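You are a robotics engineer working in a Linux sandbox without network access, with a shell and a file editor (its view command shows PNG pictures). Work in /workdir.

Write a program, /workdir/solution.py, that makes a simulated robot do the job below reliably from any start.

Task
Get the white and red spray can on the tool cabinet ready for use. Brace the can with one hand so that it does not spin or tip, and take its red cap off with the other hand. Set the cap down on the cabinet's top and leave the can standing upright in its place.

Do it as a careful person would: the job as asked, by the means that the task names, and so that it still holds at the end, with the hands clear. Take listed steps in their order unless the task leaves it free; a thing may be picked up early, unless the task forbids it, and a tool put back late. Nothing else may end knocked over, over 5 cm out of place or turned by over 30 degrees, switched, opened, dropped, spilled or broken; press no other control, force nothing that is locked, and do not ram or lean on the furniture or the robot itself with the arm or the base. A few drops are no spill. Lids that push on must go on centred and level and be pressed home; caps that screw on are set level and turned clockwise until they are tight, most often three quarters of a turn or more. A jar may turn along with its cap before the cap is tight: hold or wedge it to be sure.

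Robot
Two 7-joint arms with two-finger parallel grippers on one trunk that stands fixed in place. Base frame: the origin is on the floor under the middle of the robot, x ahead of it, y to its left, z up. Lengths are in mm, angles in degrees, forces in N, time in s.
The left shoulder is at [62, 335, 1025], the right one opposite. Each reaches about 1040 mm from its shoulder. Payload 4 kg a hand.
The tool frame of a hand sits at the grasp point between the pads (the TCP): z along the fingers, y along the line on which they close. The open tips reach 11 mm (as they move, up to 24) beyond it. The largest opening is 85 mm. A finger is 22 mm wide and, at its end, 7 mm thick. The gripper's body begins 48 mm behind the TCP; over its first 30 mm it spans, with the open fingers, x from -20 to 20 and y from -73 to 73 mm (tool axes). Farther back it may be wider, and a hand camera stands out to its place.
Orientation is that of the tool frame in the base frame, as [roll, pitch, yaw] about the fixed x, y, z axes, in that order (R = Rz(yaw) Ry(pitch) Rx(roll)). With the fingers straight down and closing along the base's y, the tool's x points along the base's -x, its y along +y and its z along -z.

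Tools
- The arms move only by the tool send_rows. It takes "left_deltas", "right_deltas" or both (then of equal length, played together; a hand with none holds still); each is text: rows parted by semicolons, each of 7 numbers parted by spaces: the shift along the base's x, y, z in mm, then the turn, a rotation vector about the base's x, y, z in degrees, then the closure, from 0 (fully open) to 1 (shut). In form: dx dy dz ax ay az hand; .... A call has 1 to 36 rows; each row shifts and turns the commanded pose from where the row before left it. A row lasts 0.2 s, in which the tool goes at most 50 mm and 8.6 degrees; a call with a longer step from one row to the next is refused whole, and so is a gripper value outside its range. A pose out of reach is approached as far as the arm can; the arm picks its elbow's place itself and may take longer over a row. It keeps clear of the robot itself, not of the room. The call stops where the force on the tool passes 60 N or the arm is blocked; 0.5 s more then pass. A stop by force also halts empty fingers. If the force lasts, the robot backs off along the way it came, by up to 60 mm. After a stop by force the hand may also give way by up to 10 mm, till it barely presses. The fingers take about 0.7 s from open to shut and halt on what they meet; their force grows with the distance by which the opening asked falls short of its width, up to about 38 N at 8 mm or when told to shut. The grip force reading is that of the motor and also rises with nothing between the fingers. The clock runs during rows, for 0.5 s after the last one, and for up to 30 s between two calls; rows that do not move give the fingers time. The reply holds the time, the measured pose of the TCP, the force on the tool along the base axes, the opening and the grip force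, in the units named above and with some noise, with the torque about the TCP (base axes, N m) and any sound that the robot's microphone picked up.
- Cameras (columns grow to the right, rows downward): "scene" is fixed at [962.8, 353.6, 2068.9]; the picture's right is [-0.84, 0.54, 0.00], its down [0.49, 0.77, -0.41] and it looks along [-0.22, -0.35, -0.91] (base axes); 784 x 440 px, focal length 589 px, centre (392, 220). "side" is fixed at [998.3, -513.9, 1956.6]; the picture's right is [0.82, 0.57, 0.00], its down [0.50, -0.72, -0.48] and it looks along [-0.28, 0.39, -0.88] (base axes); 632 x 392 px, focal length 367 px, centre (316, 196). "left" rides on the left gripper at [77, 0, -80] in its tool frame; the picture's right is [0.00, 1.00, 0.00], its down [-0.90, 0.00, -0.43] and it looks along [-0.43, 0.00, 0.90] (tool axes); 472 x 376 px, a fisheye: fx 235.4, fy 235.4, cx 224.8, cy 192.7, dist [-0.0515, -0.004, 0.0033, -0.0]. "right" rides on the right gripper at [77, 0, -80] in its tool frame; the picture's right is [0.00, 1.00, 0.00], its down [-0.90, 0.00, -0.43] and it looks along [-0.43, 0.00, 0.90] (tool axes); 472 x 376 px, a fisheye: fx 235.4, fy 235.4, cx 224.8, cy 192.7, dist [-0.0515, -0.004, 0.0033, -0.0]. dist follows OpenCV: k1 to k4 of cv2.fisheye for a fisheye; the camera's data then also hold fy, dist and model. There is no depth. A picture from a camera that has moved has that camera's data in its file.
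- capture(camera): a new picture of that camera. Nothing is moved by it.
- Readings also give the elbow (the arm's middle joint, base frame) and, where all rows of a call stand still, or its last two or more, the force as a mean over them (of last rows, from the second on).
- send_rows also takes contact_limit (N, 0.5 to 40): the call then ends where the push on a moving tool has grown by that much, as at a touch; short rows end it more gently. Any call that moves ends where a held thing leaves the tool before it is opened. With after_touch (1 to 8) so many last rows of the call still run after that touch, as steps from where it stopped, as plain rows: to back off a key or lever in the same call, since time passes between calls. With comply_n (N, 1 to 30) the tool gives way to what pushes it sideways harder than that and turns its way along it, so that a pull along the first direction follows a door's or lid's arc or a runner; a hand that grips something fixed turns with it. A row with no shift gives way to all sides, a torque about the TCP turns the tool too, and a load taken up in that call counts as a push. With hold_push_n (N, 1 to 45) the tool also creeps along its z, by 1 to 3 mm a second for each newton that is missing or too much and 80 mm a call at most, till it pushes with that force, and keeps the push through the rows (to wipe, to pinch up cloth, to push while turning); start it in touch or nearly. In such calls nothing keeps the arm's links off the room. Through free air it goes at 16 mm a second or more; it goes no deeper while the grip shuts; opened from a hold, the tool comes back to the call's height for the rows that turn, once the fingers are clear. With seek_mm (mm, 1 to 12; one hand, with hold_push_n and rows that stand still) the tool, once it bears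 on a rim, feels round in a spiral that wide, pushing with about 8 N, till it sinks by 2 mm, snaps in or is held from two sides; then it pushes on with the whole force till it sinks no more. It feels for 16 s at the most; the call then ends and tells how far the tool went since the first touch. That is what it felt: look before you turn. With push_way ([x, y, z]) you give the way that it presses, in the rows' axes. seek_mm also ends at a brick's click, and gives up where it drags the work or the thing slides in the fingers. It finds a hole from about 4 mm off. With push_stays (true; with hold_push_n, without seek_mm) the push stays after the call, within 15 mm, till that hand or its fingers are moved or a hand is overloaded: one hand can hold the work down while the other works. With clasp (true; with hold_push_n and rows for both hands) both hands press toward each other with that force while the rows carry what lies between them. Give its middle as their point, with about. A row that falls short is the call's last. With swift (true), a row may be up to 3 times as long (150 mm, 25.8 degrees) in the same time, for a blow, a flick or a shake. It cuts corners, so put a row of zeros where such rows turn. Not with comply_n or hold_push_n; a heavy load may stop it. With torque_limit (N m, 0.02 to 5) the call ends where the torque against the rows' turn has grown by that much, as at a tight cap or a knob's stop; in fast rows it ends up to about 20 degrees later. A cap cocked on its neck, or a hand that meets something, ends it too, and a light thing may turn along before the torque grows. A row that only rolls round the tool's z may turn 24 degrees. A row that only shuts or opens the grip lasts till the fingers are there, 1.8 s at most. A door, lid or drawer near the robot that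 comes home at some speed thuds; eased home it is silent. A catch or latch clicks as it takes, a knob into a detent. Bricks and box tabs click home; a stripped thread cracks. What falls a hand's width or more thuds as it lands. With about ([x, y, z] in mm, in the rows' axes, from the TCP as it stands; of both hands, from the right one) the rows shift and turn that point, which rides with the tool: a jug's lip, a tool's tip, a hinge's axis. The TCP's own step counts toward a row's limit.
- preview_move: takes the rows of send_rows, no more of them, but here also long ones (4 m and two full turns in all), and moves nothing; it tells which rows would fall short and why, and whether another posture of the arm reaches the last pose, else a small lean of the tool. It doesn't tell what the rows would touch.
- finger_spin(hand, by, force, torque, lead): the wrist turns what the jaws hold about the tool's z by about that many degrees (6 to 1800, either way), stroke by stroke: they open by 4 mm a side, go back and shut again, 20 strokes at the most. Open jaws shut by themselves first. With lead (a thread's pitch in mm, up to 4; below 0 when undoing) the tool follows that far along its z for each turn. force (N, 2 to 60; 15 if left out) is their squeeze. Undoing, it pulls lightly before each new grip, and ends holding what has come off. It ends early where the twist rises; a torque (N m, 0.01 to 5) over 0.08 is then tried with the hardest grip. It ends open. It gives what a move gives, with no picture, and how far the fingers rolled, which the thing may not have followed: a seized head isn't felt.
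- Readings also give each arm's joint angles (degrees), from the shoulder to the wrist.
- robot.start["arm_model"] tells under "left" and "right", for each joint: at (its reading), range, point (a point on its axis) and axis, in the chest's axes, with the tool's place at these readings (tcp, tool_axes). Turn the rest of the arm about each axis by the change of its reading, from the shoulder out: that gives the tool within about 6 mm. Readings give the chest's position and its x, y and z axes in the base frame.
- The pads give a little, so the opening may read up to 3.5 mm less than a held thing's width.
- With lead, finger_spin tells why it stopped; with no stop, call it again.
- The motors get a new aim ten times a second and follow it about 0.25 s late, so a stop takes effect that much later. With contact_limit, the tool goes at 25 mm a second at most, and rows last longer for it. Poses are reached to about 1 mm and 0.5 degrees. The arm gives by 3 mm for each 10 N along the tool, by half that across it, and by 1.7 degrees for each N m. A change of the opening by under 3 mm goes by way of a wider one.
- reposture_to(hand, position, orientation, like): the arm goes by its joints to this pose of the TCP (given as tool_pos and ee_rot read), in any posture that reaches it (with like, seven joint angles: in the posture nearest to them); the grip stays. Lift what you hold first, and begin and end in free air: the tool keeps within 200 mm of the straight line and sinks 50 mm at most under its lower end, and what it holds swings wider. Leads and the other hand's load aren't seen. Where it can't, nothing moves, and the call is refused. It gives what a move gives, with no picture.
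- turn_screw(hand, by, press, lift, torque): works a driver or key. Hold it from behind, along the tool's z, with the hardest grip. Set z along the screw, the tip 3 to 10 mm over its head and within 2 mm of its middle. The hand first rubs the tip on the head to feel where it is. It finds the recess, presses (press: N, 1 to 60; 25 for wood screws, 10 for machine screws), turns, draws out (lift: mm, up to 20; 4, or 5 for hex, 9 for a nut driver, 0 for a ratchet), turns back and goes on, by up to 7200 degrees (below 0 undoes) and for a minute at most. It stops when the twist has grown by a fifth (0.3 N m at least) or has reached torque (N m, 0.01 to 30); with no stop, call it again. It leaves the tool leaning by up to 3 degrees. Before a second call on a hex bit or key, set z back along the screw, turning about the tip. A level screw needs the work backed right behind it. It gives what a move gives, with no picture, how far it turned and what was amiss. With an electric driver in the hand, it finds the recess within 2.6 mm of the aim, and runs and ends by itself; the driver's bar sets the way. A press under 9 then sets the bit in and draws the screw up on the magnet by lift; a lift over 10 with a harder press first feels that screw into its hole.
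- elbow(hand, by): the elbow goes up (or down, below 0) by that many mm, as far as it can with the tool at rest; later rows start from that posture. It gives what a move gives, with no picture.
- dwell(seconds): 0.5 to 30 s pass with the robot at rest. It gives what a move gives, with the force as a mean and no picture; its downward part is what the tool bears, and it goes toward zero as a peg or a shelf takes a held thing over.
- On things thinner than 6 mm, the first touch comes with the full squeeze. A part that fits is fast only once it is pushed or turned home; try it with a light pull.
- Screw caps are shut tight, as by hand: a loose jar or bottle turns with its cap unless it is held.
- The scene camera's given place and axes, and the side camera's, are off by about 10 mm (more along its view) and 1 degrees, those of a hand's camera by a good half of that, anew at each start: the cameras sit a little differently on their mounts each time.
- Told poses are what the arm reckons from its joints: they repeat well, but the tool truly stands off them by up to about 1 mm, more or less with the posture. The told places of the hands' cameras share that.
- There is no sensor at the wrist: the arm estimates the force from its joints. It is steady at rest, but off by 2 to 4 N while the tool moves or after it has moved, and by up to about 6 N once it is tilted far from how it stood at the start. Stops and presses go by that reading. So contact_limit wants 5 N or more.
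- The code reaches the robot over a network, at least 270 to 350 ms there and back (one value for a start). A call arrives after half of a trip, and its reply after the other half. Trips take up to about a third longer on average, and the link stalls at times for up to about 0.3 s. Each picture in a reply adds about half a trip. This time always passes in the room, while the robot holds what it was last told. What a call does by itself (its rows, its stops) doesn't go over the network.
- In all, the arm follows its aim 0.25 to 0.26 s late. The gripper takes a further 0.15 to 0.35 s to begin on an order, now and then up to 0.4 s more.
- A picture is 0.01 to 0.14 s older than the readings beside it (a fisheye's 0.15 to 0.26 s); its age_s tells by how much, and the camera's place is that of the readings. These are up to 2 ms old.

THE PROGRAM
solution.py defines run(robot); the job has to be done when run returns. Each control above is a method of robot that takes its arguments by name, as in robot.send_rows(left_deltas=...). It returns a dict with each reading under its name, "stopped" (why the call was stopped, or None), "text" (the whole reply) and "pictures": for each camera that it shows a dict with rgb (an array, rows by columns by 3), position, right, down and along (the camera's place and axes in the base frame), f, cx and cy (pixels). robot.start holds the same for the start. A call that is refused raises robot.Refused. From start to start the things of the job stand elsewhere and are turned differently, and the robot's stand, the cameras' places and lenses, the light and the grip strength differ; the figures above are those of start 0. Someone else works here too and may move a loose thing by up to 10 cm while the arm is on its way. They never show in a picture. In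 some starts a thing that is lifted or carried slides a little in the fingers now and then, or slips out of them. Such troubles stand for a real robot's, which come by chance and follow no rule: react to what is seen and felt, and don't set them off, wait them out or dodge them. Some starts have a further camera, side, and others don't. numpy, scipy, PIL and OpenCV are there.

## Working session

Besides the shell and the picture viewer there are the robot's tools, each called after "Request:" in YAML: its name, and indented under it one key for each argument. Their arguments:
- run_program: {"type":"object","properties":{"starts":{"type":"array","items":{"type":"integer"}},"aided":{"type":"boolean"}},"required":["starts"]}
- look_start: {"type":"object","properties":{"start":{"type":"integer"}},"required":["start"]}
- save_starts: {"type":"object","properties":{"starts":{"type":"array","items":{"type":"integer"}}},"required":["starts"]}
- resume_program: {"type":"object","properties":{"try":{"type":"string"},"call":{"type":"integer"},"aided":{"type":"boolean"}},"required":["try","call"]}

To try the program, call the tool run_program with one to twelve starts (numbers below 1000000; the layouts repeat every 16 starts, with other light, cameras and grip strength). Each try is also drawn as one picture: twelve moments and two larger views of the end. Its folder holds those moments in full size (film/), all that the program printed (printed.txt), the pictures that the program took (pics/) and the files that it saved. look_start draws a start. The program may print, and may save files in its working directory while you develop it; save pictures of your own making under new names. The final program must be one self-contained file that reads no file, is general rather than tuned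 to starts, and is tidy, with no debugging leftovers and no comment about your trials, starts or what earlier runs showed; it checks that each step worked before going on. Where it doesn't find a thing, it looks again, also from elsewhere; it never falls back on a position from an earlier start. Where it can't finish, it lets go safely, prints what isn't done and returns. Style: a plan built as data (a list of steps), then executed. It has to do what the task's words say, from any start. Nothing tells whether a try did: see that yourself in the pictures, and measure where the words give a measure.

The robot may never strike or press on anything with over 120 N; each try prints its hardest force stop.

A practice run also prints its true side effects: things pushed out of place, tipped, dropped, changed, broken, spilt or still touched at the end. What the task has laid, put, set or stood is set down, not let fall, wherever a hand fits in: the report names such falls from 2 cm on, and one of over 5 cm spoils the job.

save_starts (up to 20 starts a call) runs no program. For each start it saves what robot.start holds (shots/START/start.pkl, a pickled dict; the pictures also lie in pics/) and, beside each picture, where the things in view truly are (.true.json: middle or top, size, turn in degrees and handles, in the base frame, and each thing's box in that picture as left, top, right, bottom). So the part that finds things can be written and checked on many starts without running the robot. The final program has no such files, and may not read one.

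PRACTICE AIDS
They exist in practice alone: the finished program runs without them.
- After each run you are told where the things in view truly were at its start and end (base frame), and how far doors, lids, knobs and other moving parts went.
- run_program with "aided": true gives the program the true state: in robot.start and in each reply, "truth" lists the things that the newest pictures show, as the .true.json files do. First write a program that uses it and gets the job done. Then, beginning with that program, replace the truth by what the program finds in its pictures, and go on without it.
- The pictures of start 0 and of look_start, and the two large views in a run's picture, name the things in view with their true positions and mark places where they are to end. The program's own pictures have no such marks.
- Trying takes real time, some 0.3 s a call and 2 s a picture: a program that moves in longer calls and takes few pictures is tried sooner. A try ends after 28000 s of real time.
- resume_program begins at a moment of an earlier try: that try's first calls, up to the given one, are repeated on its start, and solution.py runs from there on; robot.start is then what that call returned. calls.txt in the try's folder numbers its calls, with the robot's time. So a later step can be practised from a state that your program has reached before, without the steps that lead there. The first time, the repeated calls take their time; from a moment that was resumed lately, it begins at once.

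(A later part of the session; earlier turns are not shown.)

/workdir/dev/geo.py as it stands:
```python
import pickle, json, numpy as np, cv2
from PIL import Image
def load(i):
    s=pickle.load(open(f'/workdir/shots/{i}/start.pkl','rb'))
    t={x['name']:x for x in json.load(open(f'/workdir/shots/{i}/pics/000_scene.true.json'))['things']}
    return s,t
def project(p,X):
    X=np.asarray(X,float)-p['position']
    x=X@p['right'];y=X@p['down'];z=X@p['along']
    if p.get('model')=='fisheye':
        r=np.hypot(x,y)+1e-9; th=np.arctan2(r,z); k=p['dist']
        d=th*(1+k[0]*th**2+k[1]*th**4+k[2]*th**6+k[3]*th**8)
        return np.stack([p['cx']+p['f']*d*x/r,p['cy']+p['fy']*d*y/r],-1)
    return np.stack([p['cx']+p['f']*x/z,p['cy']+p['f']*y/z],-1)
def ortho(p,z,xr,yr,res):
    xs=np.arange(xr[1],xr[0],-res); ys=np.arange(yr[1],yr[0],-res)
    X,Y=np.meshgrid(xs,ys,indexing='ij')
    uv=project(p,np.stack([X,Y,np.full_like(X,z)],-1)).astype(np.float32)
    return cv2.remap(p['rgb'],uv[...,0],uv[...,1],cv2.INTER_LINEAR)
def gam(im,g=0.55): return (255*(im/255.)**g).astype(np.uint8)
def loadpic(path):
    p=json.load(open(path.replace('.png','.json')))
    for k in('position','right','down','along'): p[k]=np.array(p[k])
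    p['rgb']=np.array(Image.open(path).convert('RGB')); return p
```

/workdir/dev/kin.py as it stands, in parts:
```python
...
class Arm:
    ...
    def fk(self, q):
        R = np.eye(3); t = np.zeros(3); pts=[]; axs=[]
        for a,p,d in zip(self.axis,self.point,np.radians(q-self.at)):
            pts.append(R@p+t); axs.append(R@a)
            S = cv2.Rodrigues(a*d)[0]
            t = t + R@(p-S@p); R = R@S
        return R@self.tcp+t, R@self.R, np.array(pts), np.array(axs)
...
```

Request:
run_program:
  starts: [24,25,26,27,28,29,30,31]
  aided: true

```text
start 24: the program ran to its end; ended at 39 s after 18 calls; force stops 0; side effects: none; picture: runs/009_start24/film.png
truly, at the start (base frame, mm): penetrating oil can middle [812.0, 52.0, 1041.0], turned 101.0 degrees; tool cabinet top top [917.0, 20.0, 960.0], turned -90.0 degrees
truly, at the end (base frame, mm): penetrating oil can middle [812.0, 52.0, 1041.0], turned 101.0 degrees; tool cabinet top top [917.0, 20.0, 960.0], turned -90.0 degrees; lid middle [812.0, 52.0, 1113.0], turned 101.0 degrees
truly, parts that move: top tool cabinet drawer slides from 0 (shut) to 375 (open) mm: 0 at the start, 0 to 0 on the way, 0 at the end; second tool cabinet drawer slides from 0 (shut) to 375 (open) mm: 0 at the start, 0 to 0 on the way, 0 at the end
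l's z of: [220.0, -240.0]", "right joints allow a turn about the tool's z of: [240.0, -230.0]", 'hardest press of base, trunk or arm so far: 57 N', 'stops so far: 1'] pics []
== near t 29.8 stopped None
   left [712.0, 105.2, 1188.9] [179.6, -59.9, -27.7] F [1.2, -2.5, -0.6] T [-0.01, 0.06, 0.13] w 85.2 ff 0.0 q [50.1, 22.0, 53.4, 89.3, -72.5, 35.6, 66.9] el [170.0, 211.0, 1412.9]
   right [532.0, -98.5, 1270.3] [-179.6, -65.1, 27.7] F [-1.8, 1.1, -0.9] T [0.09, -0.28, -0.29] w 85.2 ff 0.1 q [27.7, -9.2, 3.4, 106.5, -10.6, 18.0, 12.0] el [3.1, -366.1, 1439.9]
   extra ["left joints allow a turn about the tool's z of: [210.0, -240.0]", 'hardest press of base, trunk or arm so far: 57 N', 'stops so far: 1'] pics []
T near left 29.8 [('pene', [812.0, 52.0, 1041.0]), ('tape', [940.0, -200.0, 993.0])]
== back t 33.2 stopped None
   left [533.1, 201.4, 1270.1] [179.6, -64.8, -27.9] F [0.3, -2.3, -0.5] T [-0.13, 0.12, 0.16] w 85.2 ff 0.1 q [45.9, -16.4, 33.6, 109.0, -23.7, 24.2, 36.3] el [-16.0, 417.0, 1430.0]
   right [532.0, -98.5, 1270.2] [-179.6, -65.1, 27.8] F [-1.1, 0.0, -0.9] T [0.1, -0.25, -0.13] w 85.2 ff 0.1 q [27.7, -9.2, 3.4, 106.5, -10.6, 18.0, 12.0] el [3.1, -366.1, 1439.9]
   extra ["left joints allow a turn about the tool's z of: [220.0, -240.0]", 'hardest press of base, trunk or arm so far: 57 N', 'stops so far: 1'] pics []
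== near t 35.7 stopped None
   left [533.0, 201.5, 1270.2] [179.6, -64.8, -27.9] F [0.8, -3.4, -0.7] T [-0.06, 0.09, 0.31] w 85.2 ff 0.1 q [45.8, -16.4, 33.6, 109.0, -23.7, 24.2, 36.3] el [-16.0, 417.0, 1430.0]
   right [712.5, -0.9, 1189.6] [179.5, -60.0, 28.6] F [-0.3, -0.6, 0.2] T [0.07, 0.02, -0.06] w 85.2 ff 0.1 q [28.5, 21.7, 4.0, 81.4, -11.8, 17.2, 11.9] el [199.9, -260.2, 1415.0]
   extra ["right joints allow a turn about the tool's z of: [230.0, -220.0]", 'hardest press of base, trunk or arm so far: 57 N', 'stops so far: 1'] pics []
== back t 38.2 stopped None
   left [532.8, 201.3, 1270.4] [179.5, -64.8, -27.8] F [0.5, -3.7, -1.0] T [0.01, 0.07, 0.33] w 85.2 ff 0.0 q [45.9, -16.4, 33.6, 109.0, -23.7, 24.2, 36.3] el [-15.9, 417.1, 1429.1]
   right [531.8, -98.5, 1270.7] [179.8, -65.3, 28.3] F [0.3, 1.3, -0.1] T [-0.04, 0.07, -0.21] w 85.2 ff 0.1 q [26.1, -9.2, 2.1, 106.5, -11.9, 17.9, 13.4] el [2.0, -364.0, 1440.2]
   extra ["right joints allow a turn about the tool's z of: [240.0, -230.0]", 'hardest press of base, trunk or arm so far: 57 N', 'stops so far: 1'] pics []
T end left 38.2 [('pene', [812.0, 52.0, 1041.0])]

start 25: the program ran to its end; ended at 40 s after 18 calls; force stops 0; side effects: none; picture: runs/009_start25/film.png
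truly, at the start (base frame, mm): penetrating oil can middle [751.0, -160.0, 1041.0], turned -45.0 degrees; tool cabinet top top [917.0, 70.0, 960.0], turned -90.0 degrees
truly, at the end (base frame, mm): penetrating oil can middle [751.0, -160.0, 1041.0], turned -45.0 degrees; tool cabinet top top [917.0, 70.0, 960.0], turned -90.0 degrees; lid middle [751.0, -160.0, 1113.0], turned -45.0 degrees
truly, parts that move: top tool cabinet drawer slides from 0 (shut) to 375 (open) mm: 0 at the start, 0 to 0 on the way, 0 at the end
 2.7] T [-0.02, 0.66, -0.12] w 85.1 ff 0.1 q [11.6, -7.7, -28.8, 104.1, 21.6, 19.7, -27.8] el [3.1, 348.0, 1441.2]
   right [479.0, -300.0, 1269.7] [179.8, -65.0, 27.9] F [-1.1, -2.9, -3.3] T [0.48, -0.47, 0.32] w 85.1 ff 0.1 q [50.7, -32.2, 41.7, 112.3, -6.1, 31.2, 29.9] el [-74.0, -505.1, 1383.1]
   extra ["left joints allow a turn about the tool's z of: [220.0, -220.0]", "right joints allow a turn about the tool's z of: [250.0, -210.0]"] pics []
== near t 31.4 stopped None
   left [654.1, -104.2, 1190.3] [179.3, -60.2, -30.2] F [-0.7, 0.5, 0.7] T [-0.08, 0.26, 0.05] w 85.1 ff 0.0 q [19.9, 25.7, -30.1, 79.1, 54.0, 25.5, -48.4] el [231.1, 275.0, 1404.8]
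   right [479.0, -300.0, 1269.7] [179.8, -65.0, 27.8] F [-0.9, -2.2, -3.3] T [0.39, -0.44, 0.3] w 85.1 ff 0.1 q [50.6, -32.2, 41.7, 112.3, -6.1, 31.2, 29.9] el [-74.0, -505.1, 1383.1]
   extra ["left joints allow a turn about the tool's z of: [230.0, -210.0]"] pics []
T near left 31.4 [('pene', [751.0, -160.0, 1041.0]), ('tape', [958.0, -150.0, 993.0])]
== back t 34.0 stopped None
   left [479.9, 0.4, 1269.8] [179.8, -65.0, -30.2] F [1.0, -1.0, -1.3] T [-0.09, 0.12, 0.09] w 85.1 ff 0.1 q [10.3, -7.7, -30.1, 104.0, 21.9, 19.8, -28.5] el [3.1, 346.9, 1441.2]
   right [479.0, -299.9, 1269.8] [179.9, -65.1, 27.8] F [-1.1, -1.1, -2.7] T [0.29, -0.3, 0.18] w 85.1 ff 0.0 q [50.7, -32.2, 41.7, 112.3, -6.1, 31.2, 29.9] el [-74.0, -505.1, 1383.1]
   extra ["left joints allow a turn about the tool's z of: [220.0, -220.0]"] pics []
== near t 36.4 stopped None
   left [480.1, 0.4, 1269.8] [179.8, -64.9, -30.2] F [1.1, -1.0, -0.3] T [0.02, 0.23, -0.08] w 85.1 ff 0.0 q [10.4, -7.6, -30.1, 103.9, 21.8, 19.9, -28.4] el [3.1, 346.9, 1441.2]
   right [651.5, -212.1, 1190.4] [179.8, -60.1, 27.3] F [-0.3, -1.7, -2.8] T [0.3, -0.2, 0.3] w 85.1 ff 0.1 q [116.5, -17.2, 103.5, 102.4, -13.5, 16.7, 34.9] el [124.8, -429.8, 1429.0]
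   extra ["right joints allow a turn about the tool's z of: [240.0, -210.0]"] pics []
== back t 38.9 stopped None
   left [480.2, 0.4, 1269.8] [179.8, -64.9, -30.2] F [0.5, -1.8, 0.4] T [0.13, 0.38, 0.05] w 85.1 ff 0.0 q [10.5, -7.6, -30.0, 103.9, 21.8, 20.0, -28.3] el [3.1, 346.9, 1441.2]
   right [479.8, -299.8, 1269.5] [179.3, -64.8, 27.8] F [-2.0, -1.3, -3.2] T [0.29, -0.52, 0.11] w 85.1 ff 0.0 q [53.3, -33.3, 41.4, 112.3, 0.7, 30.9, 23.2] el [-70.2, -517.1, 1378.9]
   extra ["right joints allow a turn about the tool's z of: [250.0, -210.0]"] pics []
T end left 38.9 [('pene', [751.0, -160.0, 1041.0])]

start 26: the program ran to its end; ended at 39 s after 18 calls; force stops 0; side effects: none; picture: runs/009_start26/film.png
truly, at the start (base frame, mm): penetrating oil can middle [805.0, 280.0, 1041.0], turned 87.0 degrees; tool cabinet top top [867.0, 20.0, 960.0], turned -90.0 degrees
truly, at the end (base frame, mm): penetrating oil can middle [805.0, 280.0, 1041.0], turned 87.0 degrees; tool cabinet top top [867.0, 20.0, 960.0], turned -90.0 degrees; lid middle [805.0, 280.0, 1113.0], turned 87.0 degrees
truly, parts that move: top tool cabinet drawer slides from 0 (shut) to 375 (open) mm: 0 at the start, 0 to 0 on the way, 0 at the end
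, 0.1, -1.9] T [-0.15, -0.21, -0.17] w 85.1 ff 0.1 q [6.8, -17.7, 2.8, 112.1, 0.8, 20.8, -0.2] el [-66.1, 350.0, 1425.9]
   right [525.0, -0.1, 1269.9] [-179.7, -65.0, 44.8] F [-2.0, -1.0, -1.8] T [0.16, -0.57, -0.18] w 85.1 ff 0.1 q [32.3, -2.1, 6.1, 100.3, -44.6, 24.6, 50.2] el [50.9, -341.9, 1445.1]
   extra ["left joints allow a turn about the tool's z of: [240.0, -230.0]", "right joints allow a turn about the tool's z of: [220.0, -120.0]"] pics []
== near t 30.2 stopped None
   left [692.4, 288.1, 1190.1] [179.8, -60.2, -4.0] F [-1.4, 0.8, -0.2] T [-0.11, 0.05, -0.32] w 85.1 ff 0.1 q [6.9, 8.9, 4.3, 98.9, -8.0, 12.1, 7.9] el [126.0, 327.0, 1440.1]
   right [525.2, -0.2, 1270.0] [-179.7, -65.0, 44.8] F [-4.5, 0.8, 1.5] T [-0.19, -0.47, -0.58] w 85.1 ff 0.0 q [32.3, -2.1, 6.1, 100.3, -44.6, 24.6, 50.1] el [50.9, -341.9, 1445.1]
   extra ["left joints allow a turn about the tool's z of: [230.0, -240.0]"] pics []
== back t 33.2 stopped None
   left [524.9, 300.0, 1270.1] [-179.9, -64.7, -4.3] F [-1.7, 1.2, -1.3] T [-0.21, -0.06, -0.37] w 85.1 ff 0.0 q [9.5, -17.8, 4.4, 112.0, 4.5, 21.1, -3.4] el [-66.0, 356.0, 1426.0]
   right [525.1, -0.1, 1269.9] [-179.7, -65.0, 44.8] F [-2.6, -1.8, 1.4] T [-0.07, -0.39, -0.15] w 85.1 ff 0.1 q [32.3, -2.1, 6.1, 100.3, -44.6, 24.6, 50.1] el [50.9, -341.9, 1445.1]
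   extra ["left joints allow a turn about the tool's z of: [240.0, -230.0]"] pics []
== near t 36.1 stopped None
   left [525.9, 300.0, 1269.7] [-179.4, -65.0, -4.7] F [-1.9, 0.6, -1.3] T [-0.16, -0.02, -0.26] w 85.1 ff 0.0 q [9.0, -17.8, 3.9, 112.3, 4.8, 20.4, -3.7] el [-64.8, 355.0, 1425.9]
   right [725.5, 200.8, 1189.4] [180.0, -60.0, 44.8] F [-2.8, -2.4, -0.5] T [0.16, -0.45, -0.17] w 85.1 ff 0.1 q [40.3, 40.1, 11.3, 50.6, -28.8, 32.5, 25.1] el [271.0, -158.0, 1346.2]
   extra ["right joints allow a turn about the tool's z of: [210.0, -190.0]"] pics []
T near right 36.1 [('pene', [805.0, 280.0, 1041.0]), ('tape', [966.0, -115.0, 993.0])]
== back t 38.8 stopped None
   left [525.9, 300.0, 1269.9] [-179.4, -65.1, -4.7] F [-1.3, 0.4, -1.0] T [-0.19, 0.01, -0.24] w 85.1 ff 0.0 q [9.1, -17.8, 4.0, 112.3, 4.8, 20.4, -3.6] el [-66.1, 356.1, 1426.0]
   right [525.8, -0.5, 1269.5] [-179.8, -65.2, 44.9] F [-2.8, -2.2, 0.5] T [-0.04, -0.39, -0.17] w 85.1 ff 0.1 q [22.7, -1.8, -3.0, 100.3, -46.5, 24.6, 52.0] el [50.0, -339.8, 1445.0]
   extra ["right joints allow a turn about the tool's z of: [220.0, -120.0]"] pics []
T end left 38.8 [('pene', [805.0, 280.0, 1041.0])]

start 27: the program ran to its end; ended at 39 s after 18 calls; force stops 0; side effects: none; picture: runs/009_start27/film.png
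truly, at the start (base frame, mm): penetrating oil can middle [864.0, -214.0, 1041.0], turned -10.0 degrees; tool cabinet top top [967.0, 20.0, 960.0], turned -90.0 degrees
truly, at the end (base frame, mm): penetrating oil can middle [864.0, -214.0, 1041.0], turned -10.0 degrees; tool cabinet top top [967.0, 20.0, 960.0], turned -90.0 degrees; lid middle [864.0, -214.0, 1113.0], turned -10.0 degrees
truly, parts that move: top tool cabinet drawer slides from 0 (shut) to 375 (open) mm: 0 at the start, 0 to 0 on the way, 0 at the end
.1, 0.5] T [-0.17, -0.09, -0.08] w 85.2 ff 0.0 q [17.6, 4.5, -11.1, 93.3, -23.2, 19.3, 26.8] el [92.0, 326.0, 1443.9]
   right [584.2, -299.7, 1270.0] [179.8, -65.1, 17.1] F [-0.3, 3.4, -0.4] T [-0.35, -0.06, -0.54] w 85.2 ff 0.1 q [53.1, -14.7, 50.1, 105.9, -18.3, 21.8, 32.9] el [5.1, -415.9, 1433.1]
   extra ["left joints allow a turn about the tool's z of: [220.0, -210.0]", "right joints allow a turn about the tool's z of: [230.0, -220.0]"] pics []
== near t 29.4 stopped None
   left [774.2, -145.6, 1189.1] [179.8, -59.9, -37.1] F [0.0, 1.6, 0.3] T [-0.14, -0.2, -0.23] w 85.2 ff 0.2 q [32.0, 41.1, 0.4, 48.3, -9.8, 31.1, 10.9] el [297.9, 187.9, 1342.0]
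   right [584.2, -299.8, 1269.9] [179.8, -65.1, 17.1] F [-0.7, 3.5, -1.1] T [-0.14, -0.04, -0.63] w 85.2 ff 0.1 q [53.1, -14.7, 50.1, 105.9, -18.3, 21.8, 32.9] el [5.1, -415.9, 1433.1]
   extra ["left joints allow a turn about the tool's z of: [190.0, -210.0]"] pics []
T near left 29.4 [('pene', [864.0, -214.0, 1041.0]), ('tape', [1066.0, -257.0, 993.0])]
== back t 32.3 stopped None
   left [583.5, -0.2, 1271.3] [179.6, -65.3, -37.1] F [-0.2, -1.3, -0.9] T [-0.17, -0.25, 0.12] w 85.2 ff 0.0 q [14.3, 4.4, -14.6, 93.7, -23.8, 18.5, 27.2] el [90.9, 328.0, 1444.0]
   right [584.1, -299.6, 1270.0] [179.9, -65.1, 17.0] F [-1.4, 2.6, -1.3] T [-0.18, -0.24, -0.69] w 85.2 ff 0.0 q [53.1, -14.7, 50.1, 105.9, -18.4, 21.8, 32.9] el [5.1, -415.9, 1433.1]
   extra ["left joints allow a turn about the tool's z of: [220.0, -210.0]"] pics []
== near t 35.2 stopped None
   left [584.4, 0.1, 1271.0] [179.6, -65.2, -37.1] F [0.9, 0.3, -0.1] T [-0.23, 0.02, -0.12] w 85.2 ff 0.0 q [14.3, 4.6, -14.5, 93.6, -23.8, 18.7, 27.3] el [92.2, 328.0, 1444.1]
   right [756.3, -247.6, 1190.0] [179.9, -59.7, 17.3] F [-1.1, 1.5, 0.4] T [-0.2, 0.04, -0.44] w 85.2 ff 0.1 q [148.9, -22.4, 138.3, 86.4, 0.1, 18.0, 17.0] el [201.9, -397.0, 1415.0]
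   extra ["right joints allow a turn about the tool's z of: [230.0, -210.0]"] pics []
== back t 38.4 stopped None
   left [584.4, -0.1, 1271.0] [179.5, -65.2, -37.0] F [1.5, 0.6, 0.0] T [-0.18, 0.0, -0.17] w 85.2 ff 0.0 q [14.3, 4.6, -14.5, 93.5, -23.9, 18.7, 27.3] el [92.2, 328.0, 1444.1]
   right [583.1, -299.7, 1269.8] [179.9, -65.1, 17.2] F [-0.2, 2.1, 0.5] T [-0.18, 0.18, -0.52] w 85.2 ff 0.1 q [59.1, -17.0, 53.1, 106.0, -8.5, 21.1, 24.4] el [5.9, -435.0, 1429.0]
   extra ["right joints allow a turn about the tool's z of: [230.0, -220.0]"] pics []
T end left 38.4 [('pene', [864.0, -214.0, 1041.0])]

start 28: the program ran to its end; ended at 38 s after 18 calls; force stops 0; side effects: none; picture: runs/009_start28/film.png
truly, at the start (base frame, mm): penetrating oil can middle [754.0, -14.0, 1041.0], turned -151.0 degrees; tool cabinet top top [917.0, 20.0, 960.0], turned -90.0 degrees; lid middle [754.0, -14.0, 1113.0], turned -151.0 degrees
truly, at the end (base frame, mm): penetrating oil can middle [754.0, -14.0, 1041.0], turned -151.0 degrees; tool cabinet top top [917.0, 20.0, 960.0], turned -90.0 degrees; lid middle [754.0, -14.0, 1113.0], turned -151.0 degrees
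truly, parts that move: top tool cabinet drawer slides from 0 (shut) to 375 (open) mm: 0 at the start, 0 to 0 on the way, 0 at the end; second tool cabinet drawer slides from 0 (shut) to 375 (open) mm: 0 at the start, 0 to 0 on the way, 0 at the end
4, -0.02, 0.48] w 85.2 ff 0.0 q [31.6, -18.5, 8.2, 112.5, -8.6, 21.3, 12.5] el [-50.1, 404.0, 1423.9]
   right [480.0, -163.9, 1270.3] [-179.6, -65.4, 28.0] F [-1.6, -2.1, -2.2] T [0.18, -0.42, 0.31] w 85.2 ff 0.0 q [37.3, -20.9, 16.1, 113.9, -8.9, 21.6, 15.9] el [-55.2, -425.0, 1418.8]
   extra ["left joints allow a turn about the tool's z of: [230.0, -240.0]", "right joints allow a turn about the tool's z of: [240.0, -230.0]"] pics []
== near t 29.9 stopped None
   left [654.9, 40.2, 1188.8] [-179.8, -60.0, -28.8] F [1.2, -2.6, -0.5] T [-0.09, 0.2, 0.54] w 85.2 ff 0.1 q [38.6, 12.8, 18.4, 94.7, -34.6, 15.6, 34.2] el [138.0, 275.0, 1435.1]
   right [480.0, -163.8, 1270.3] [-179.6, -65.4, 28.0] F [-2.4, -2.0, -1.3] T [0.13, -0.38, 0.22] w 85.2 ff 0.1 q [37.3, -20.9, 16.1, 113.9, -8.9, 21.6, 15.9] el [-55.0, -424.0, 1419.1]
   extra ["left joints allow a turn about the tool's z of: [230.0, -240.0]"] pics []
== back t 32.9 stopped None
   left [481.0, 135.4, 1270.4] [-179.9, -65.2, -28.8] F [0.4, -1.5, -0.3] T [-0.07, 0.01, 0.37] w 85.2 ff 0.0 q [36.0, -18.7, 11.1, 112.7, -4.1, 20.6, 8.4] el [-44.8, 413.1, 1423.9]
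   right [480.0, -163.8, 1270.3] [-179.6, -65.4, 28.0] F [-2.5, -2.8, -2.8] T [0.36, -0.52, 0.28] w 85.2 ff 0.0 q [37.3, -20.9, 16.1, 113.9, -8.9, 21.6, 15.9] el [-55.0, -424.0, 1419.1]
   extra ["left joints allow a turn about the tool's z of: [230.0, -240.0]"] pics []
== near t 35.4 stopped None
   left [481.0, 135.7, 1270.4] [-179.9, -65.2, -28.8] F [0.1, -2.1, 0.3] T [-0.05, 0.08, 0.46] w 85.2 ff 0.1 q [36.0, -18.7, 11.1, 112.8, -4.1, 20.5, 8.4] el [-44.8, 413.1, 1423.9]
   right [655.1, -68.0, 1189.1] [179.8, -59.8, 29.1] F [-1.7, -2.1, -2.1] T [0.18, -0.42, 0.07] w 85.2 ff 0.0 q [48.5, 12.4, 35.3, 96.5, -53.4, 20.8, 53.0] el [126.8, -263.8, 1434.7]
   extra ["right joints allow a turn about the tool's z of: [240.0, -230.0]"] pics []
T near right 35.4 [('pene', [754.0, -14.0, 1041.0]), ('tape', [1016.0, -153.0, 993.0])]
== back t 37.9 stopped None
   left [481.1, 135.6, 1270.5] [-179.9, -65.2, -28.8] F [1.2, -1.6, -0.3] T [-0.1, 0.18, 0.34] w 85.2 ff 0.1 q [36.0, -18.7, 11.1, 112.7, -4.1, 20.6, 8.5] el [-44.8, 413.1, 1423.9]
   right [479.9, -164.4, 1269.9] [-179.9, -65.2, 28.7] F [-1.7, -0.8, -2.0] T [0.08, -0.37, -0.01] w 85.2 ff 0.1 q [39.3, -21.2, 17.6, 113.8, -7.2, 21.9, 14.8] el [-51.9, -430.0, 1418.0]
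   extra ["right joints allow a turn about the tool's z of: [240.0, -230.0]"] pics []
T end left 37.9 [('pene', [754.0, -14.0, 1041.0])]

start 29: the program ran to its end; ended at 39 s after 18 calls; force stops 0; side effects: none; picture: runs/009_start29/film.png
truly, at the start (base frame, mm): penetrating oil can middle [766.0, -38.0, 1041.0], turned 77.0 degrees; tool cabinet top top [867.0, 20.0, 960.0], turned -90.0 degrees; lid middle [766.0, -38.0, 1113.0], turned 77.0 degrees
truly, at the end (base frame, mm): penetrating oil can middle [766.0, -38.0, 1041.0], turned 77.0 degrees; tool cabinet top top [867.0, 20.0, 960.0], turned -90.0 degrees; lid middle [766.0, -38.0, 1113.0], turned 77.0 degrees
truly, parts that move: top tool cabinet drawer slides from 0 (shut) to 375 (open) mm: 0 at the start, 0 to 0 on the way, 0 at the end; second tool cabinet drawer slides from 0 (shut) to 375 (open) mm: 0 at the start, 0 to 0 on the way, 0 at the end
2.5, 1.8] T [0.4, 0.19, 0.34] w 85.2 ff 0.0 q [26.5, -15.8, 0.8, 110.9, -6.1, 20.2, 7.5] el [-39.9, 386.1, 1430.2]
   right [485.7, -188.0, 1270.5] [-179.9, -65.1, 28.3] F [-1.3, 1.7, 1.0] T [-0.22, 0.14, -0.18] w 85.2 ff 0.0 q [41.6, -22.1, 23.0, 113.4, -10.0, 23.3, 20.3] el [-53.1, -437.9, 1416.0]
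   extra ["left joints allow a turn about the tool's z of: [230.0, -230.0]", "right joints allow a turn about the tool's z of: [240.0, -230.0]"] pics []
== near t 30.7 stopped None
   left [666.7, 15.3, 1190.0] [179.3, -59.9, -27.3] F [-1.7, -3.1, 1.3] T [0.46, 0.13, 0.39] w 85.2 ff 0.0 q [29.2, 15.5, 3.2, 90.2, -8.5, 14.6, 8.1] el [160.9, 279.9, 1430.1]
   right [485.8, -188.0, 1270.3] [-179.8, -65.1, 28.2] F [-1.6, 1.1, -0.4] T [-0.05, -0.25, -0.14] w 85.2 ff 0.1 q [41.6, -22.1, 23.0, 113.4, -10.0, 23.3, 20.3] el [-53.1, -437.9, 1416.0]
   extra ["left joints allow a turn about the tool's z of: [230.0, -230.0]"] pics []
T near left 30.7 [('pene', [766.0, -38.0, 1041.0]), ('tape', [934.0, -200.0, 993.0])]
== back t 33.1 stopped None
   left [485.9, 112.2, 1270.4] [-179.9, -65.0, -28.5] F [-0.4, -3.8, 1.4] T [0.54, 0.15, 0.43] w 85.2 ff 0.1 q [27.9, -15.9, 2.0, 111.1, -5.6, 20.0, 6.8] el [-39.1, 389.1, 1429.0]
   right [485.9, -187.7, 1270.3] [-179.8, -65.1, 28.3] F [-1.1, 2.4, 0.4] T [-0.15, -0.1, -0.25] w 85.2 ff 0.1 q [41.6, -22.1, 23.1, 113.4, -10.0, 23.3, 20.4] el [-53.1, -437.9, 1416.0]
   extra ["left joints allow a turn about the tool's z of: [230.0, -230.0]"] pics []
== near t 36.0 stopped None
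   left [486.5, 112.1, 1270.1] [-179.9, -64.9, -28.5] F [-1.2, -3.8, 1.1] T [0.48, 0.11, 0.45] w 85.2 ff 0.0 q [27.9, -15.8, 2.0, 111.0, -5.6, 20.1, 6.8] el [-39.0, 387.9, 1430.0]
   right [666.7, -91.4, 1188.9] [180.0, -59.7, 27.9] F [-1.6, 1.8, 1.3] T [-0.03, 0.1, -0.31] w 85.2 ff 0.0 q [56.6, 14.9, 51.1, 96.4, -64.7, 27.0, 62.5] el [128.8, -240.0, 1430.0]
   extra ["right joints allow a turn about the tool's z of: [240.0, -220.0]"] pics []
== back t 38.8 stopped None
   left [486.5, 112.1, 1270.2] [-179.9, -64.9, -28.5] F [-1.0, -3.4, 0.9] T [0.46, 0.25, 0.36] w 85.2 ff 0.1 q [27.9, -15.8, 2.0, 110.9, -5.6, 20.1, 6.9] el [-39.0, 387.9, 1430.0]
   right [484.8, -188.3, 1270.9] [179.7, -65.3, 28.7] F [-0.4, 2.8, 1.2] T [-0.16, 0.14, -0.35] w 85.2 ff 0.1 q [42.9, -22.6, 23.6, 113.7, -7.6, 22.9, 18.3] el [-53.0, -442.9, 1413.9]
   extra ["right joints allow a turn about the tool's z of: [240.0, -230.0]"] pics []
T end left 38.8 [('pene', [766.0, -38.0, 1041.0])]

start 30: the program ran to its end; ended at 39 s after 18 calls; force stops 0; side effects: none; picture: runs/009_start30/film.png
truly, at the start (base frame, mm): penetrating oil can middle [799.0, 21.0, 1041.0], turned -12.0 degrees; tool cabinet top top [867.0, 20.0, 960.0], turned -90.0 degrees
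truly, at the end (base frame, mm): penetrating oil can middle [799.0, 21.0, 1041.0], turned -12.0 degrees; tool cabinet top top [867.0, 20.0, 960.0], turned -90.0 degrees; lid middle [799.0, 21.0, 1113.0], turned -12.0 degrees
truly, parts that move: top tool cabinet drawer slides from 0 (shut) to 375 (open) mm: 0 at the start, 0 to 0 on the way, 0 at the end; second tool cabinet drawer slides from 0 (shut) to 375 (open) mm: 0 at the start, 0 to 0 on the way, 0 at the end
.4, -14.9, 21.1, 24.5] el [-21.0, 415.0, 1429.0]
   right [518.8, -127.8, 1270.0] [179.8, -64.8, 27.9] F [1.1, -0.7, 0.1] T [-0.12, 0.08, 0.3] w 85.3 ff 0.1 q [32.1, -12.8, 10.1, 108.8, -12.0, 19.7, 15.8] el [-14.9, -384.1, 1435.0]
   extra ["left joints allow a turn about the tool's z of: [220.0, -240.0]", "right joints allow a turn about the tool's z of: [230.0, -230.0]", 'the left upper arm leant on something, up to 12 N'] pics []
== near t 29.5 stopped None
   left [699.8, 74.2, 1189.2] [179.6, -60.2, -27.8] F [0.0, 0.1, -2.0] T [-0.3, -0.52, 0.13] w 85.3 ff 0.0 q [50.6, 19.8, 46.3, 90.3, -66.5, 28.7, 61.5] el [159.0, 221.0, 1418.9]
   right [518.7, -128.0, 1270.0] [179.9, -64.8, 27.9] F [-0.7, -1.1, 0.2] T [-0.09, -0.03, 0.21] w 85.3 ff 0.0 q [32.1, -12.8, 10.2, 108.8, -12.1, 19.7, 15.8] el [-14.9, -384.1, 1435.0]
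   extra ["left joints allow a turn about the tool's z of: [220.0, -240.0]"] pics []
T near left 29.5 [('pene', [799.0, 21.0, 1041.0]), ('tape', [966.0, -32.0, 993.0])]
== back t 32.9 stopped None
   left [518.8, 171.2, 1270.4] [179.6, -65.0, -27.8] F [0.3, -1.3, -1.5] T [-0.28, -0.36, 0.18] w 85.3 ff 0.1 q [44.9, -16.8, 26.4, 110.3, -13.2, 21.4, 22.6] el [-20.0, 418.0, 1428.0]
   right [518.7, -127.9, 1270.0] [179.9, -64.8, 27.9] F [-0.1, -0.2, -1.3] T [-0.03, -0.02, 0.07] w 85.3 ff 0.0 q [32.1, -12.8, 10.1, 108.8, -12.0, 19.7, 15.8] el [-14.9, -384.1, 1435.0]
   extra ["left joints allow a turn about the tool's z of: [220.0, -240.0]"] pics []
== near t 35.2 stopped None
   left [519.5, 170.9, 1269.5] [179.6, -65.0, -27.8] F [0.0, 0.0, -0.6] T [-0.35, -0.31, -0.01] w 85.3 ff 0.1 q [45.1, -16.7, 26.6, 110.4, -13.3, 21.2, 22.7] el [-19.1, 418.1, 1429.0]
   right [700.4, -31.5, 1189.3] [-179.5, -60.0, 27.8] F [-0.5, -0.7, -0.8] T [-0.06, -0.12, 0.04] w 85.3 ff 0.1 q [34.8, 18.8, 16.9, 86.4, -36.6, 18.7, 34.9] el [176.0, -256.0, 1422.9]
   extra ["right joints allow a turn about the tool's z of: [230.0, -220.0]"] pics []
== back t 38.2 stopped None
   left [518.9, 170.3, 1270.4] [179.6, -65.0, -27.8] F [1.2, 0.2, -3.2] T [-0.5, -0.53, -0.05] w 85.3 ff 0.0 q [44.9, -16.7, 26.3, 110.3, -13.2, 21.3, 22.5] el [-20.0, 417.9, 1428.7]
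   right [518.9, -129.4, 1270.3] [179.2, -64.9, 28.9] F [0.5, -0.2, -0.3] T [-0.08, -0.01, 0.17] w 85.3 ff 0.1 q [34.6, -13.1, 12.5, 109.0, -11.4, 19.5, 16.0] el [-13.9, -388.0, 1435.1]
   extra ["right joints allow a turn about the tool's z of: [230.0, -230.0]"] pics []
T end left 38.2 [('pene', [799.0, 21.0, 1041.0])]

start 31: the program ran to its end; ended at 47 s after 18 calls; force stops 0; side effects: none; picture: runs/009_start31/film.png
truly, at the start (base frame, mm): penetrating oil can middle [798.0, 155.0, 1041.0], turned -123.0 degrees; tool cabinet top top [967.0, 20.0, 960.0], turned -90.0 degrees
truly, at the end (base frame, mm): penetrating oil can middle [798.0, 155.0, 1041.0], turned -123.0 degrees; tool cabinet top top [967.0, 20.0, 960.0], turned -90.0 degrees; lid middle [798.0, 155.0, 1113.0], turned -123.0 degrees
truly, parts that move: top tool cabinet drawer slides from 0 (shut) to 375 (open) mm: 0 at the start, 0 to 0 on the way, 0 at the end
f: [100.0, -250.0]"] pics []
== roll t 35.1 stopped None
   left [517.9, 299.7, 1269.9] [179.7, -64.9, -26.9] F [-1.3, 3.3, 4.8] T [0.11, 0.31, -0.18] w 85.2 ff 0.0 q [-19.7, -11.3, 4.3, 107.8, 117.7, -52.2, -101.9] el [-19.1, 307.0, 1437.1]
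   right [518.1, -0.0, 1269.8] [-179.9, -65.1, 28.8] F [-2.3, 0.4, -0.4] T [-0.17, 0.07, 0.02] w 85.2 ff 0.0 q [21.3, -2.8, -19.5, 100.8, 31.3, 20.1, -35.7] el [41.1, -344.2, 1444.9]
   extra ["left joints allow a turn about the tool's z of: [320.0, -70.0]", "right joints allow a turn about the tool's z of: [140.0, -210.0]"] pics []
== near t 38.6 stopped None
   left [698.2, 206.9, 1190.6] [-179.9, -60.0, -27.7] F [-0.6, 1.7, 3.2] T [0.18, 0.22, -0.02] w 85.2 ff 0.0 q [-4.8, 13.8, -5.8, 92.5, 125.9, -27.7, -113.8] el [159.1, 343.8, 1433.9]
   right [518.2, -0.0, 1269.7] [-179.8, -65.1, 28.8] F [-2.6, 1.4, -0.1] T [0.06, 0.32, -0.11] w 85.2 ff 0.0 q [21.2, -2.8, -19.6, 100.8, 31.3, 20.1, -35.7] el [41.1, -344.2, 1444.9]
   extra ["left joints allow a turn about the tool's z of: [320.0, -60.0]"] pics []
== back t 40.9 stopped None
   left [517.7, 299.7, 1269.4] [179.9, -65.3, -27.2] F [-1.0, 3.2, 4.1] T [0.29, 0.37, -0.09] w 85.2 ff 0.1 q [-19.4, -11.4, 4.8, 108.4, 117.0, -52.0, -101.0] el [-20.0, 308.1, 1437.0]
   right [518.2, -0.0, 1269.7] [-179.8, -65.1, 28.8] F [-2.6, 2.0, 0.3] T [-0.13, 0.24, -0.18] w 85.2 ff 0.0 q [21.2, -2.8, -19.5, 100.8, 31.2, 20.1, -35.6] el [41.1, -344.2, 1444.9]
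   extra ["left joints allow a turn about the tool's z of: [320.0, -70.0]"] pics []
== near t 43.5 stopped None
   left [517.8, 299.9, 1269.6] [179.8, -65.1, -27.2] F [-1.5, 3.7, 3.9] T [0.22, 0.33, -0.15] w 85.2 ff 0.1 q [-19.4, -11.3, 4.9, 108.1, 117.3, -52.3, -101.3] el [-19.0, 307.9, 1436.9]
   right [699.5, 101.1, 1189.6] [-179.6, -60.1, 28.6] F [-3.0, 1.8, 0.2] T [-0.19, 0.21, -0.16] w 85.2 ff 0.0 q [25.2, 29.1, -19.5, 71.7, 41.4, 24.9, -37.2] el [246.0, -249.0, 1393.9]
   extra ["right joints allow a turn about the tool's z of: [210.0, -230.0]"] pics []
== back t 45.9 stopped None
   left [517.7, 299.6, 1269.5] [179.7, -65.1, -27.2] F [-1.4, 3.6, 3.4] T [0.06, 0.37, -0.11] w 85.2 ff 0.0 q [-19.3, -11.3, 4.9, 108.1, 117.3, -52.3, -101.2] el [-19.1, 308.0, 1437.9]
   right [517.8, -1.1, 1270.5] [179.2, -65.1, 29.6] F [-2.0, 0.4, -0.8] T [-0.07, 0.22, 0.15] w 85.2 ff 0.0 q [21.1, -2.9, -19.8, 100.7, 31.8, 20.4, -35.8] el [39.9, -344.0, 1445.0]
   extra ["right joints allow a turn about the tool's z of: [140.0, -210.0]"] pics []
```

```bash
cd /workdir; grep -h "leant" runs/00[89]_*/printed.txt | grep -o "the [a-z ]* leant on something, up to [0-9]* N" | sort | uniq -c; grep -h "^like" runs/008_start18/printed.txt runs/008_start16/printed.txt; grep -h -A1 "stopped stopped" runs/00[89]_*/printed.txt | cut -c1-220 | grep -v '^--'
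cat > /tmp/a.py <<'E'
import sys,glob,re; sys.path.insert(0,'/workdir/dev')
from geo import *; from kin import *
np.set_printoptions(precision=0,suppress=True,linewidth=200)
s,t=load(12); arms={h:Arm(s,h) for h in('left','right')}
def parse(f):
    out=[]
    for l in open(f):
        if l.startswith('=='): out.append({'tag':l.split()[1],'stop':'stopped None' not in l})
        m=re.match(r'\s+(left|right) (\[.*?\]) (\[.*?\]).* q (\[.*?\]) el (\[.*?\])',l)
        if m: out[-1][m[1]]=[np.array(eval(m[i])) for i in(2,3,4,5)]
    return [o for o in out if 'left' in o]
def follow(a,q,p1,R1,W,n=20):
    p0,R0,_,_=a.fk(q); w=Rot.from_matrix(R1@R0.T).as_rotvec(); q=q.copy()
    for i in range(1,n+3):
        f=min(1,i/n); pos=p0+f*(p1-p0); R=Rot.from_rotvec(w*f).as_matrix()@R0
        for k in range(2):
            p,Rc,pts,axs=a.fk(q)
            e=np.r_[pos-p,300*cv2.Rodrigues(R@Rc.T)[0].ravel()]
            J=np.vstack([np.cross(axs,p-pts).T,300*axs.T])
            q+=np.degrees(W*(J.T@np.linalg.solve((J*W)@J.T+25*np.eye(6),e)))
    return q
cases=[]
for f in sorted(glob.glob('runs/00[2489]_*/printed.txt')):
    L=parse(f)
    for a,b in zip(L,L[1:]):
        if b['tag'] in('near','back','in','down','to','roll') and not b['stop']:
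            for h in arms:
                if np.abs(a[h][2]-b[h][2]).max()>8: cases.append((f[5:16],b['tag'],h,a[h],b[h]))
for W in(np.ones(7),np.array([1,1,1,1,2,2,2.]),np.array([1,1,1,1,4,4,4.]),np.array([1,1,1,1,.5,.5,.5])):
    E=[]
    for f,tag,h,a,b in cases:
        q=follow(arms[h],a[2],b[0],Rot.from_euler('xyz',b[1],degrees=True).as_matrix(),W)
        E.append(np.linalg.norm(arms[h].fk(q)[2][3]-b[3]))
        if W[6]==1 and E[-1]>12: print(f,tag,h,a[2],b[2],q,round(E[-1]))
    print(W,len(E),np.percentile(E,[50,90,100]))
E
python3 /tmp/a.py
```

```text
      1 the left upper arm leant on something, up to 12 N
      1 the left upper arm leant on something, up to 20 N
      1 the left upper arm leant on something, up to 58 N
      1 the left upper arm leant on something, up to 62 N
      1 the left upper arm leant on something, up to 64 N
      1 the left upper arm leant on something, up to 65 N
      1 the left upper arm leant on something, up to 69 N
like [  -7.9   -4.8    5.1  102.7  119.   -42.8 -106.3] 1.1448628842047305e-06
like [25.1  0.5 -5.3 97.7  6.9 17.  -7.5] 2.81533519387798e-07
like [-64.4  15.9 -81.4  93.7  -9.3  21.3  27.8] 9.25355233127688e-06
like [  5.8   5.1 -10.8  93.  -30.5  20.3  34.8] 4.432057020846862e-06
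== roll t 21.1 stopped stopped in row 11 (left hand): the arm was blocked (upper arm on something outside); the commanded pose is now the measured one
   left [637.7, 191.7, 1273.7] [-131.2, -49.6, -82.6] F [0.4, 0.3, -1.8] T [-0.1, -0.43, 0.02] w 85.1 ff 0.1 q [-64.5, 14.8, -82.8, 93.6, -2.6, 21.1, 51.9] el [94.0, 426.1, 1432.9]
== repo left t 6.4 stopped stopped (left hand): the arm was blocked (upper arm on something outside); the commanded pose is now the measured one
   left [481.7, 256.0, 1233.9] [-150.2, -43.4, -65.6] F [-0.7, -1.1, -2.3] T [-0.09, -0.35, 0.38] w 85.1 ff 0.0 q [40.5, -19.8, 31.1, 106.0, -7.2, 42.5, 50.3] el [-41.8, 425.2, 1421.9]
== roll t 21.6 stopped stopped in row 10 (left hand): the arm was blocked (upper arm on something outside); the commanded pose is now the measured one
   left [502.4, 310.6, 1266.3] [-142.3, -56.7, -59.8] F [0.1, -0.4, -1.5] T [-0.1, -0.41, 0.19] w 85.1 ff 0.0 q [32.6, -23.7, 30.5, 113.0, -13.9, 26.3, 50.6] el [-76.9, 425.0, 1410.9]
== repo left t 4.4 stopped stopped (left hand): the arm was blocked (upper arm on something outside); the commanded pose is now the measured one
   left [398.3, 282.9, 1200.7] [-162.3, 2.8, -135.0] F [-0.4, -1.5, 0.1] T [0.02, 0.02, -0.13] w 85.1 ff 0.1 q [65.4, -14.4, 49.3, 88.2, 4.6, 84.4, 120.3] el [24.9, 423.9, 1432.8]
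== roll t 22.0 stopped stopped in row 8 (left hand): the arm was blocked (upper arm on something outside); the commanded pose is now the measured one
   left [536.3, 207.5, 1264.0] [-157.8, -62.1, -52.0] F [-1.0, -2.1, 0.4] T [0.01, 0.03, 0.1] w 85.2 ff 0.1 q [50.4, -17.0, 37.0, 109.6, -17.6, 22.8, 42.3] el [-11.0, 426.1, 1428.0]
009_start24 near left [ 48. -17.  35. 109. -21.  23.  34.] [ 50.  22.  53.  89. -72.  36.  67.] [ 53.  23.  58.  90. -75.  38.  68.] 13
009_start25 back right [116. -17. 104. 102. -14.  17.  35.] [ 53. -33.  41. 112.   1.  31.  23.] [ 49. -31.  41. 112.  -8.  31.  31.] 23
[1. 1. 1. 1. 1. 1. 1.] 151 [ 1.  5. 23.]
[1. 1. 1. 1. 2. 2. 2.] 151 [  4.  13. 235.]
[1. 1. 1. 1. 4. 4. 4.] 151 [  7.  26. 200.]
[1. 1. 1. 1. 0. 0. 0.] 151 [  4.  11. 129.]
```

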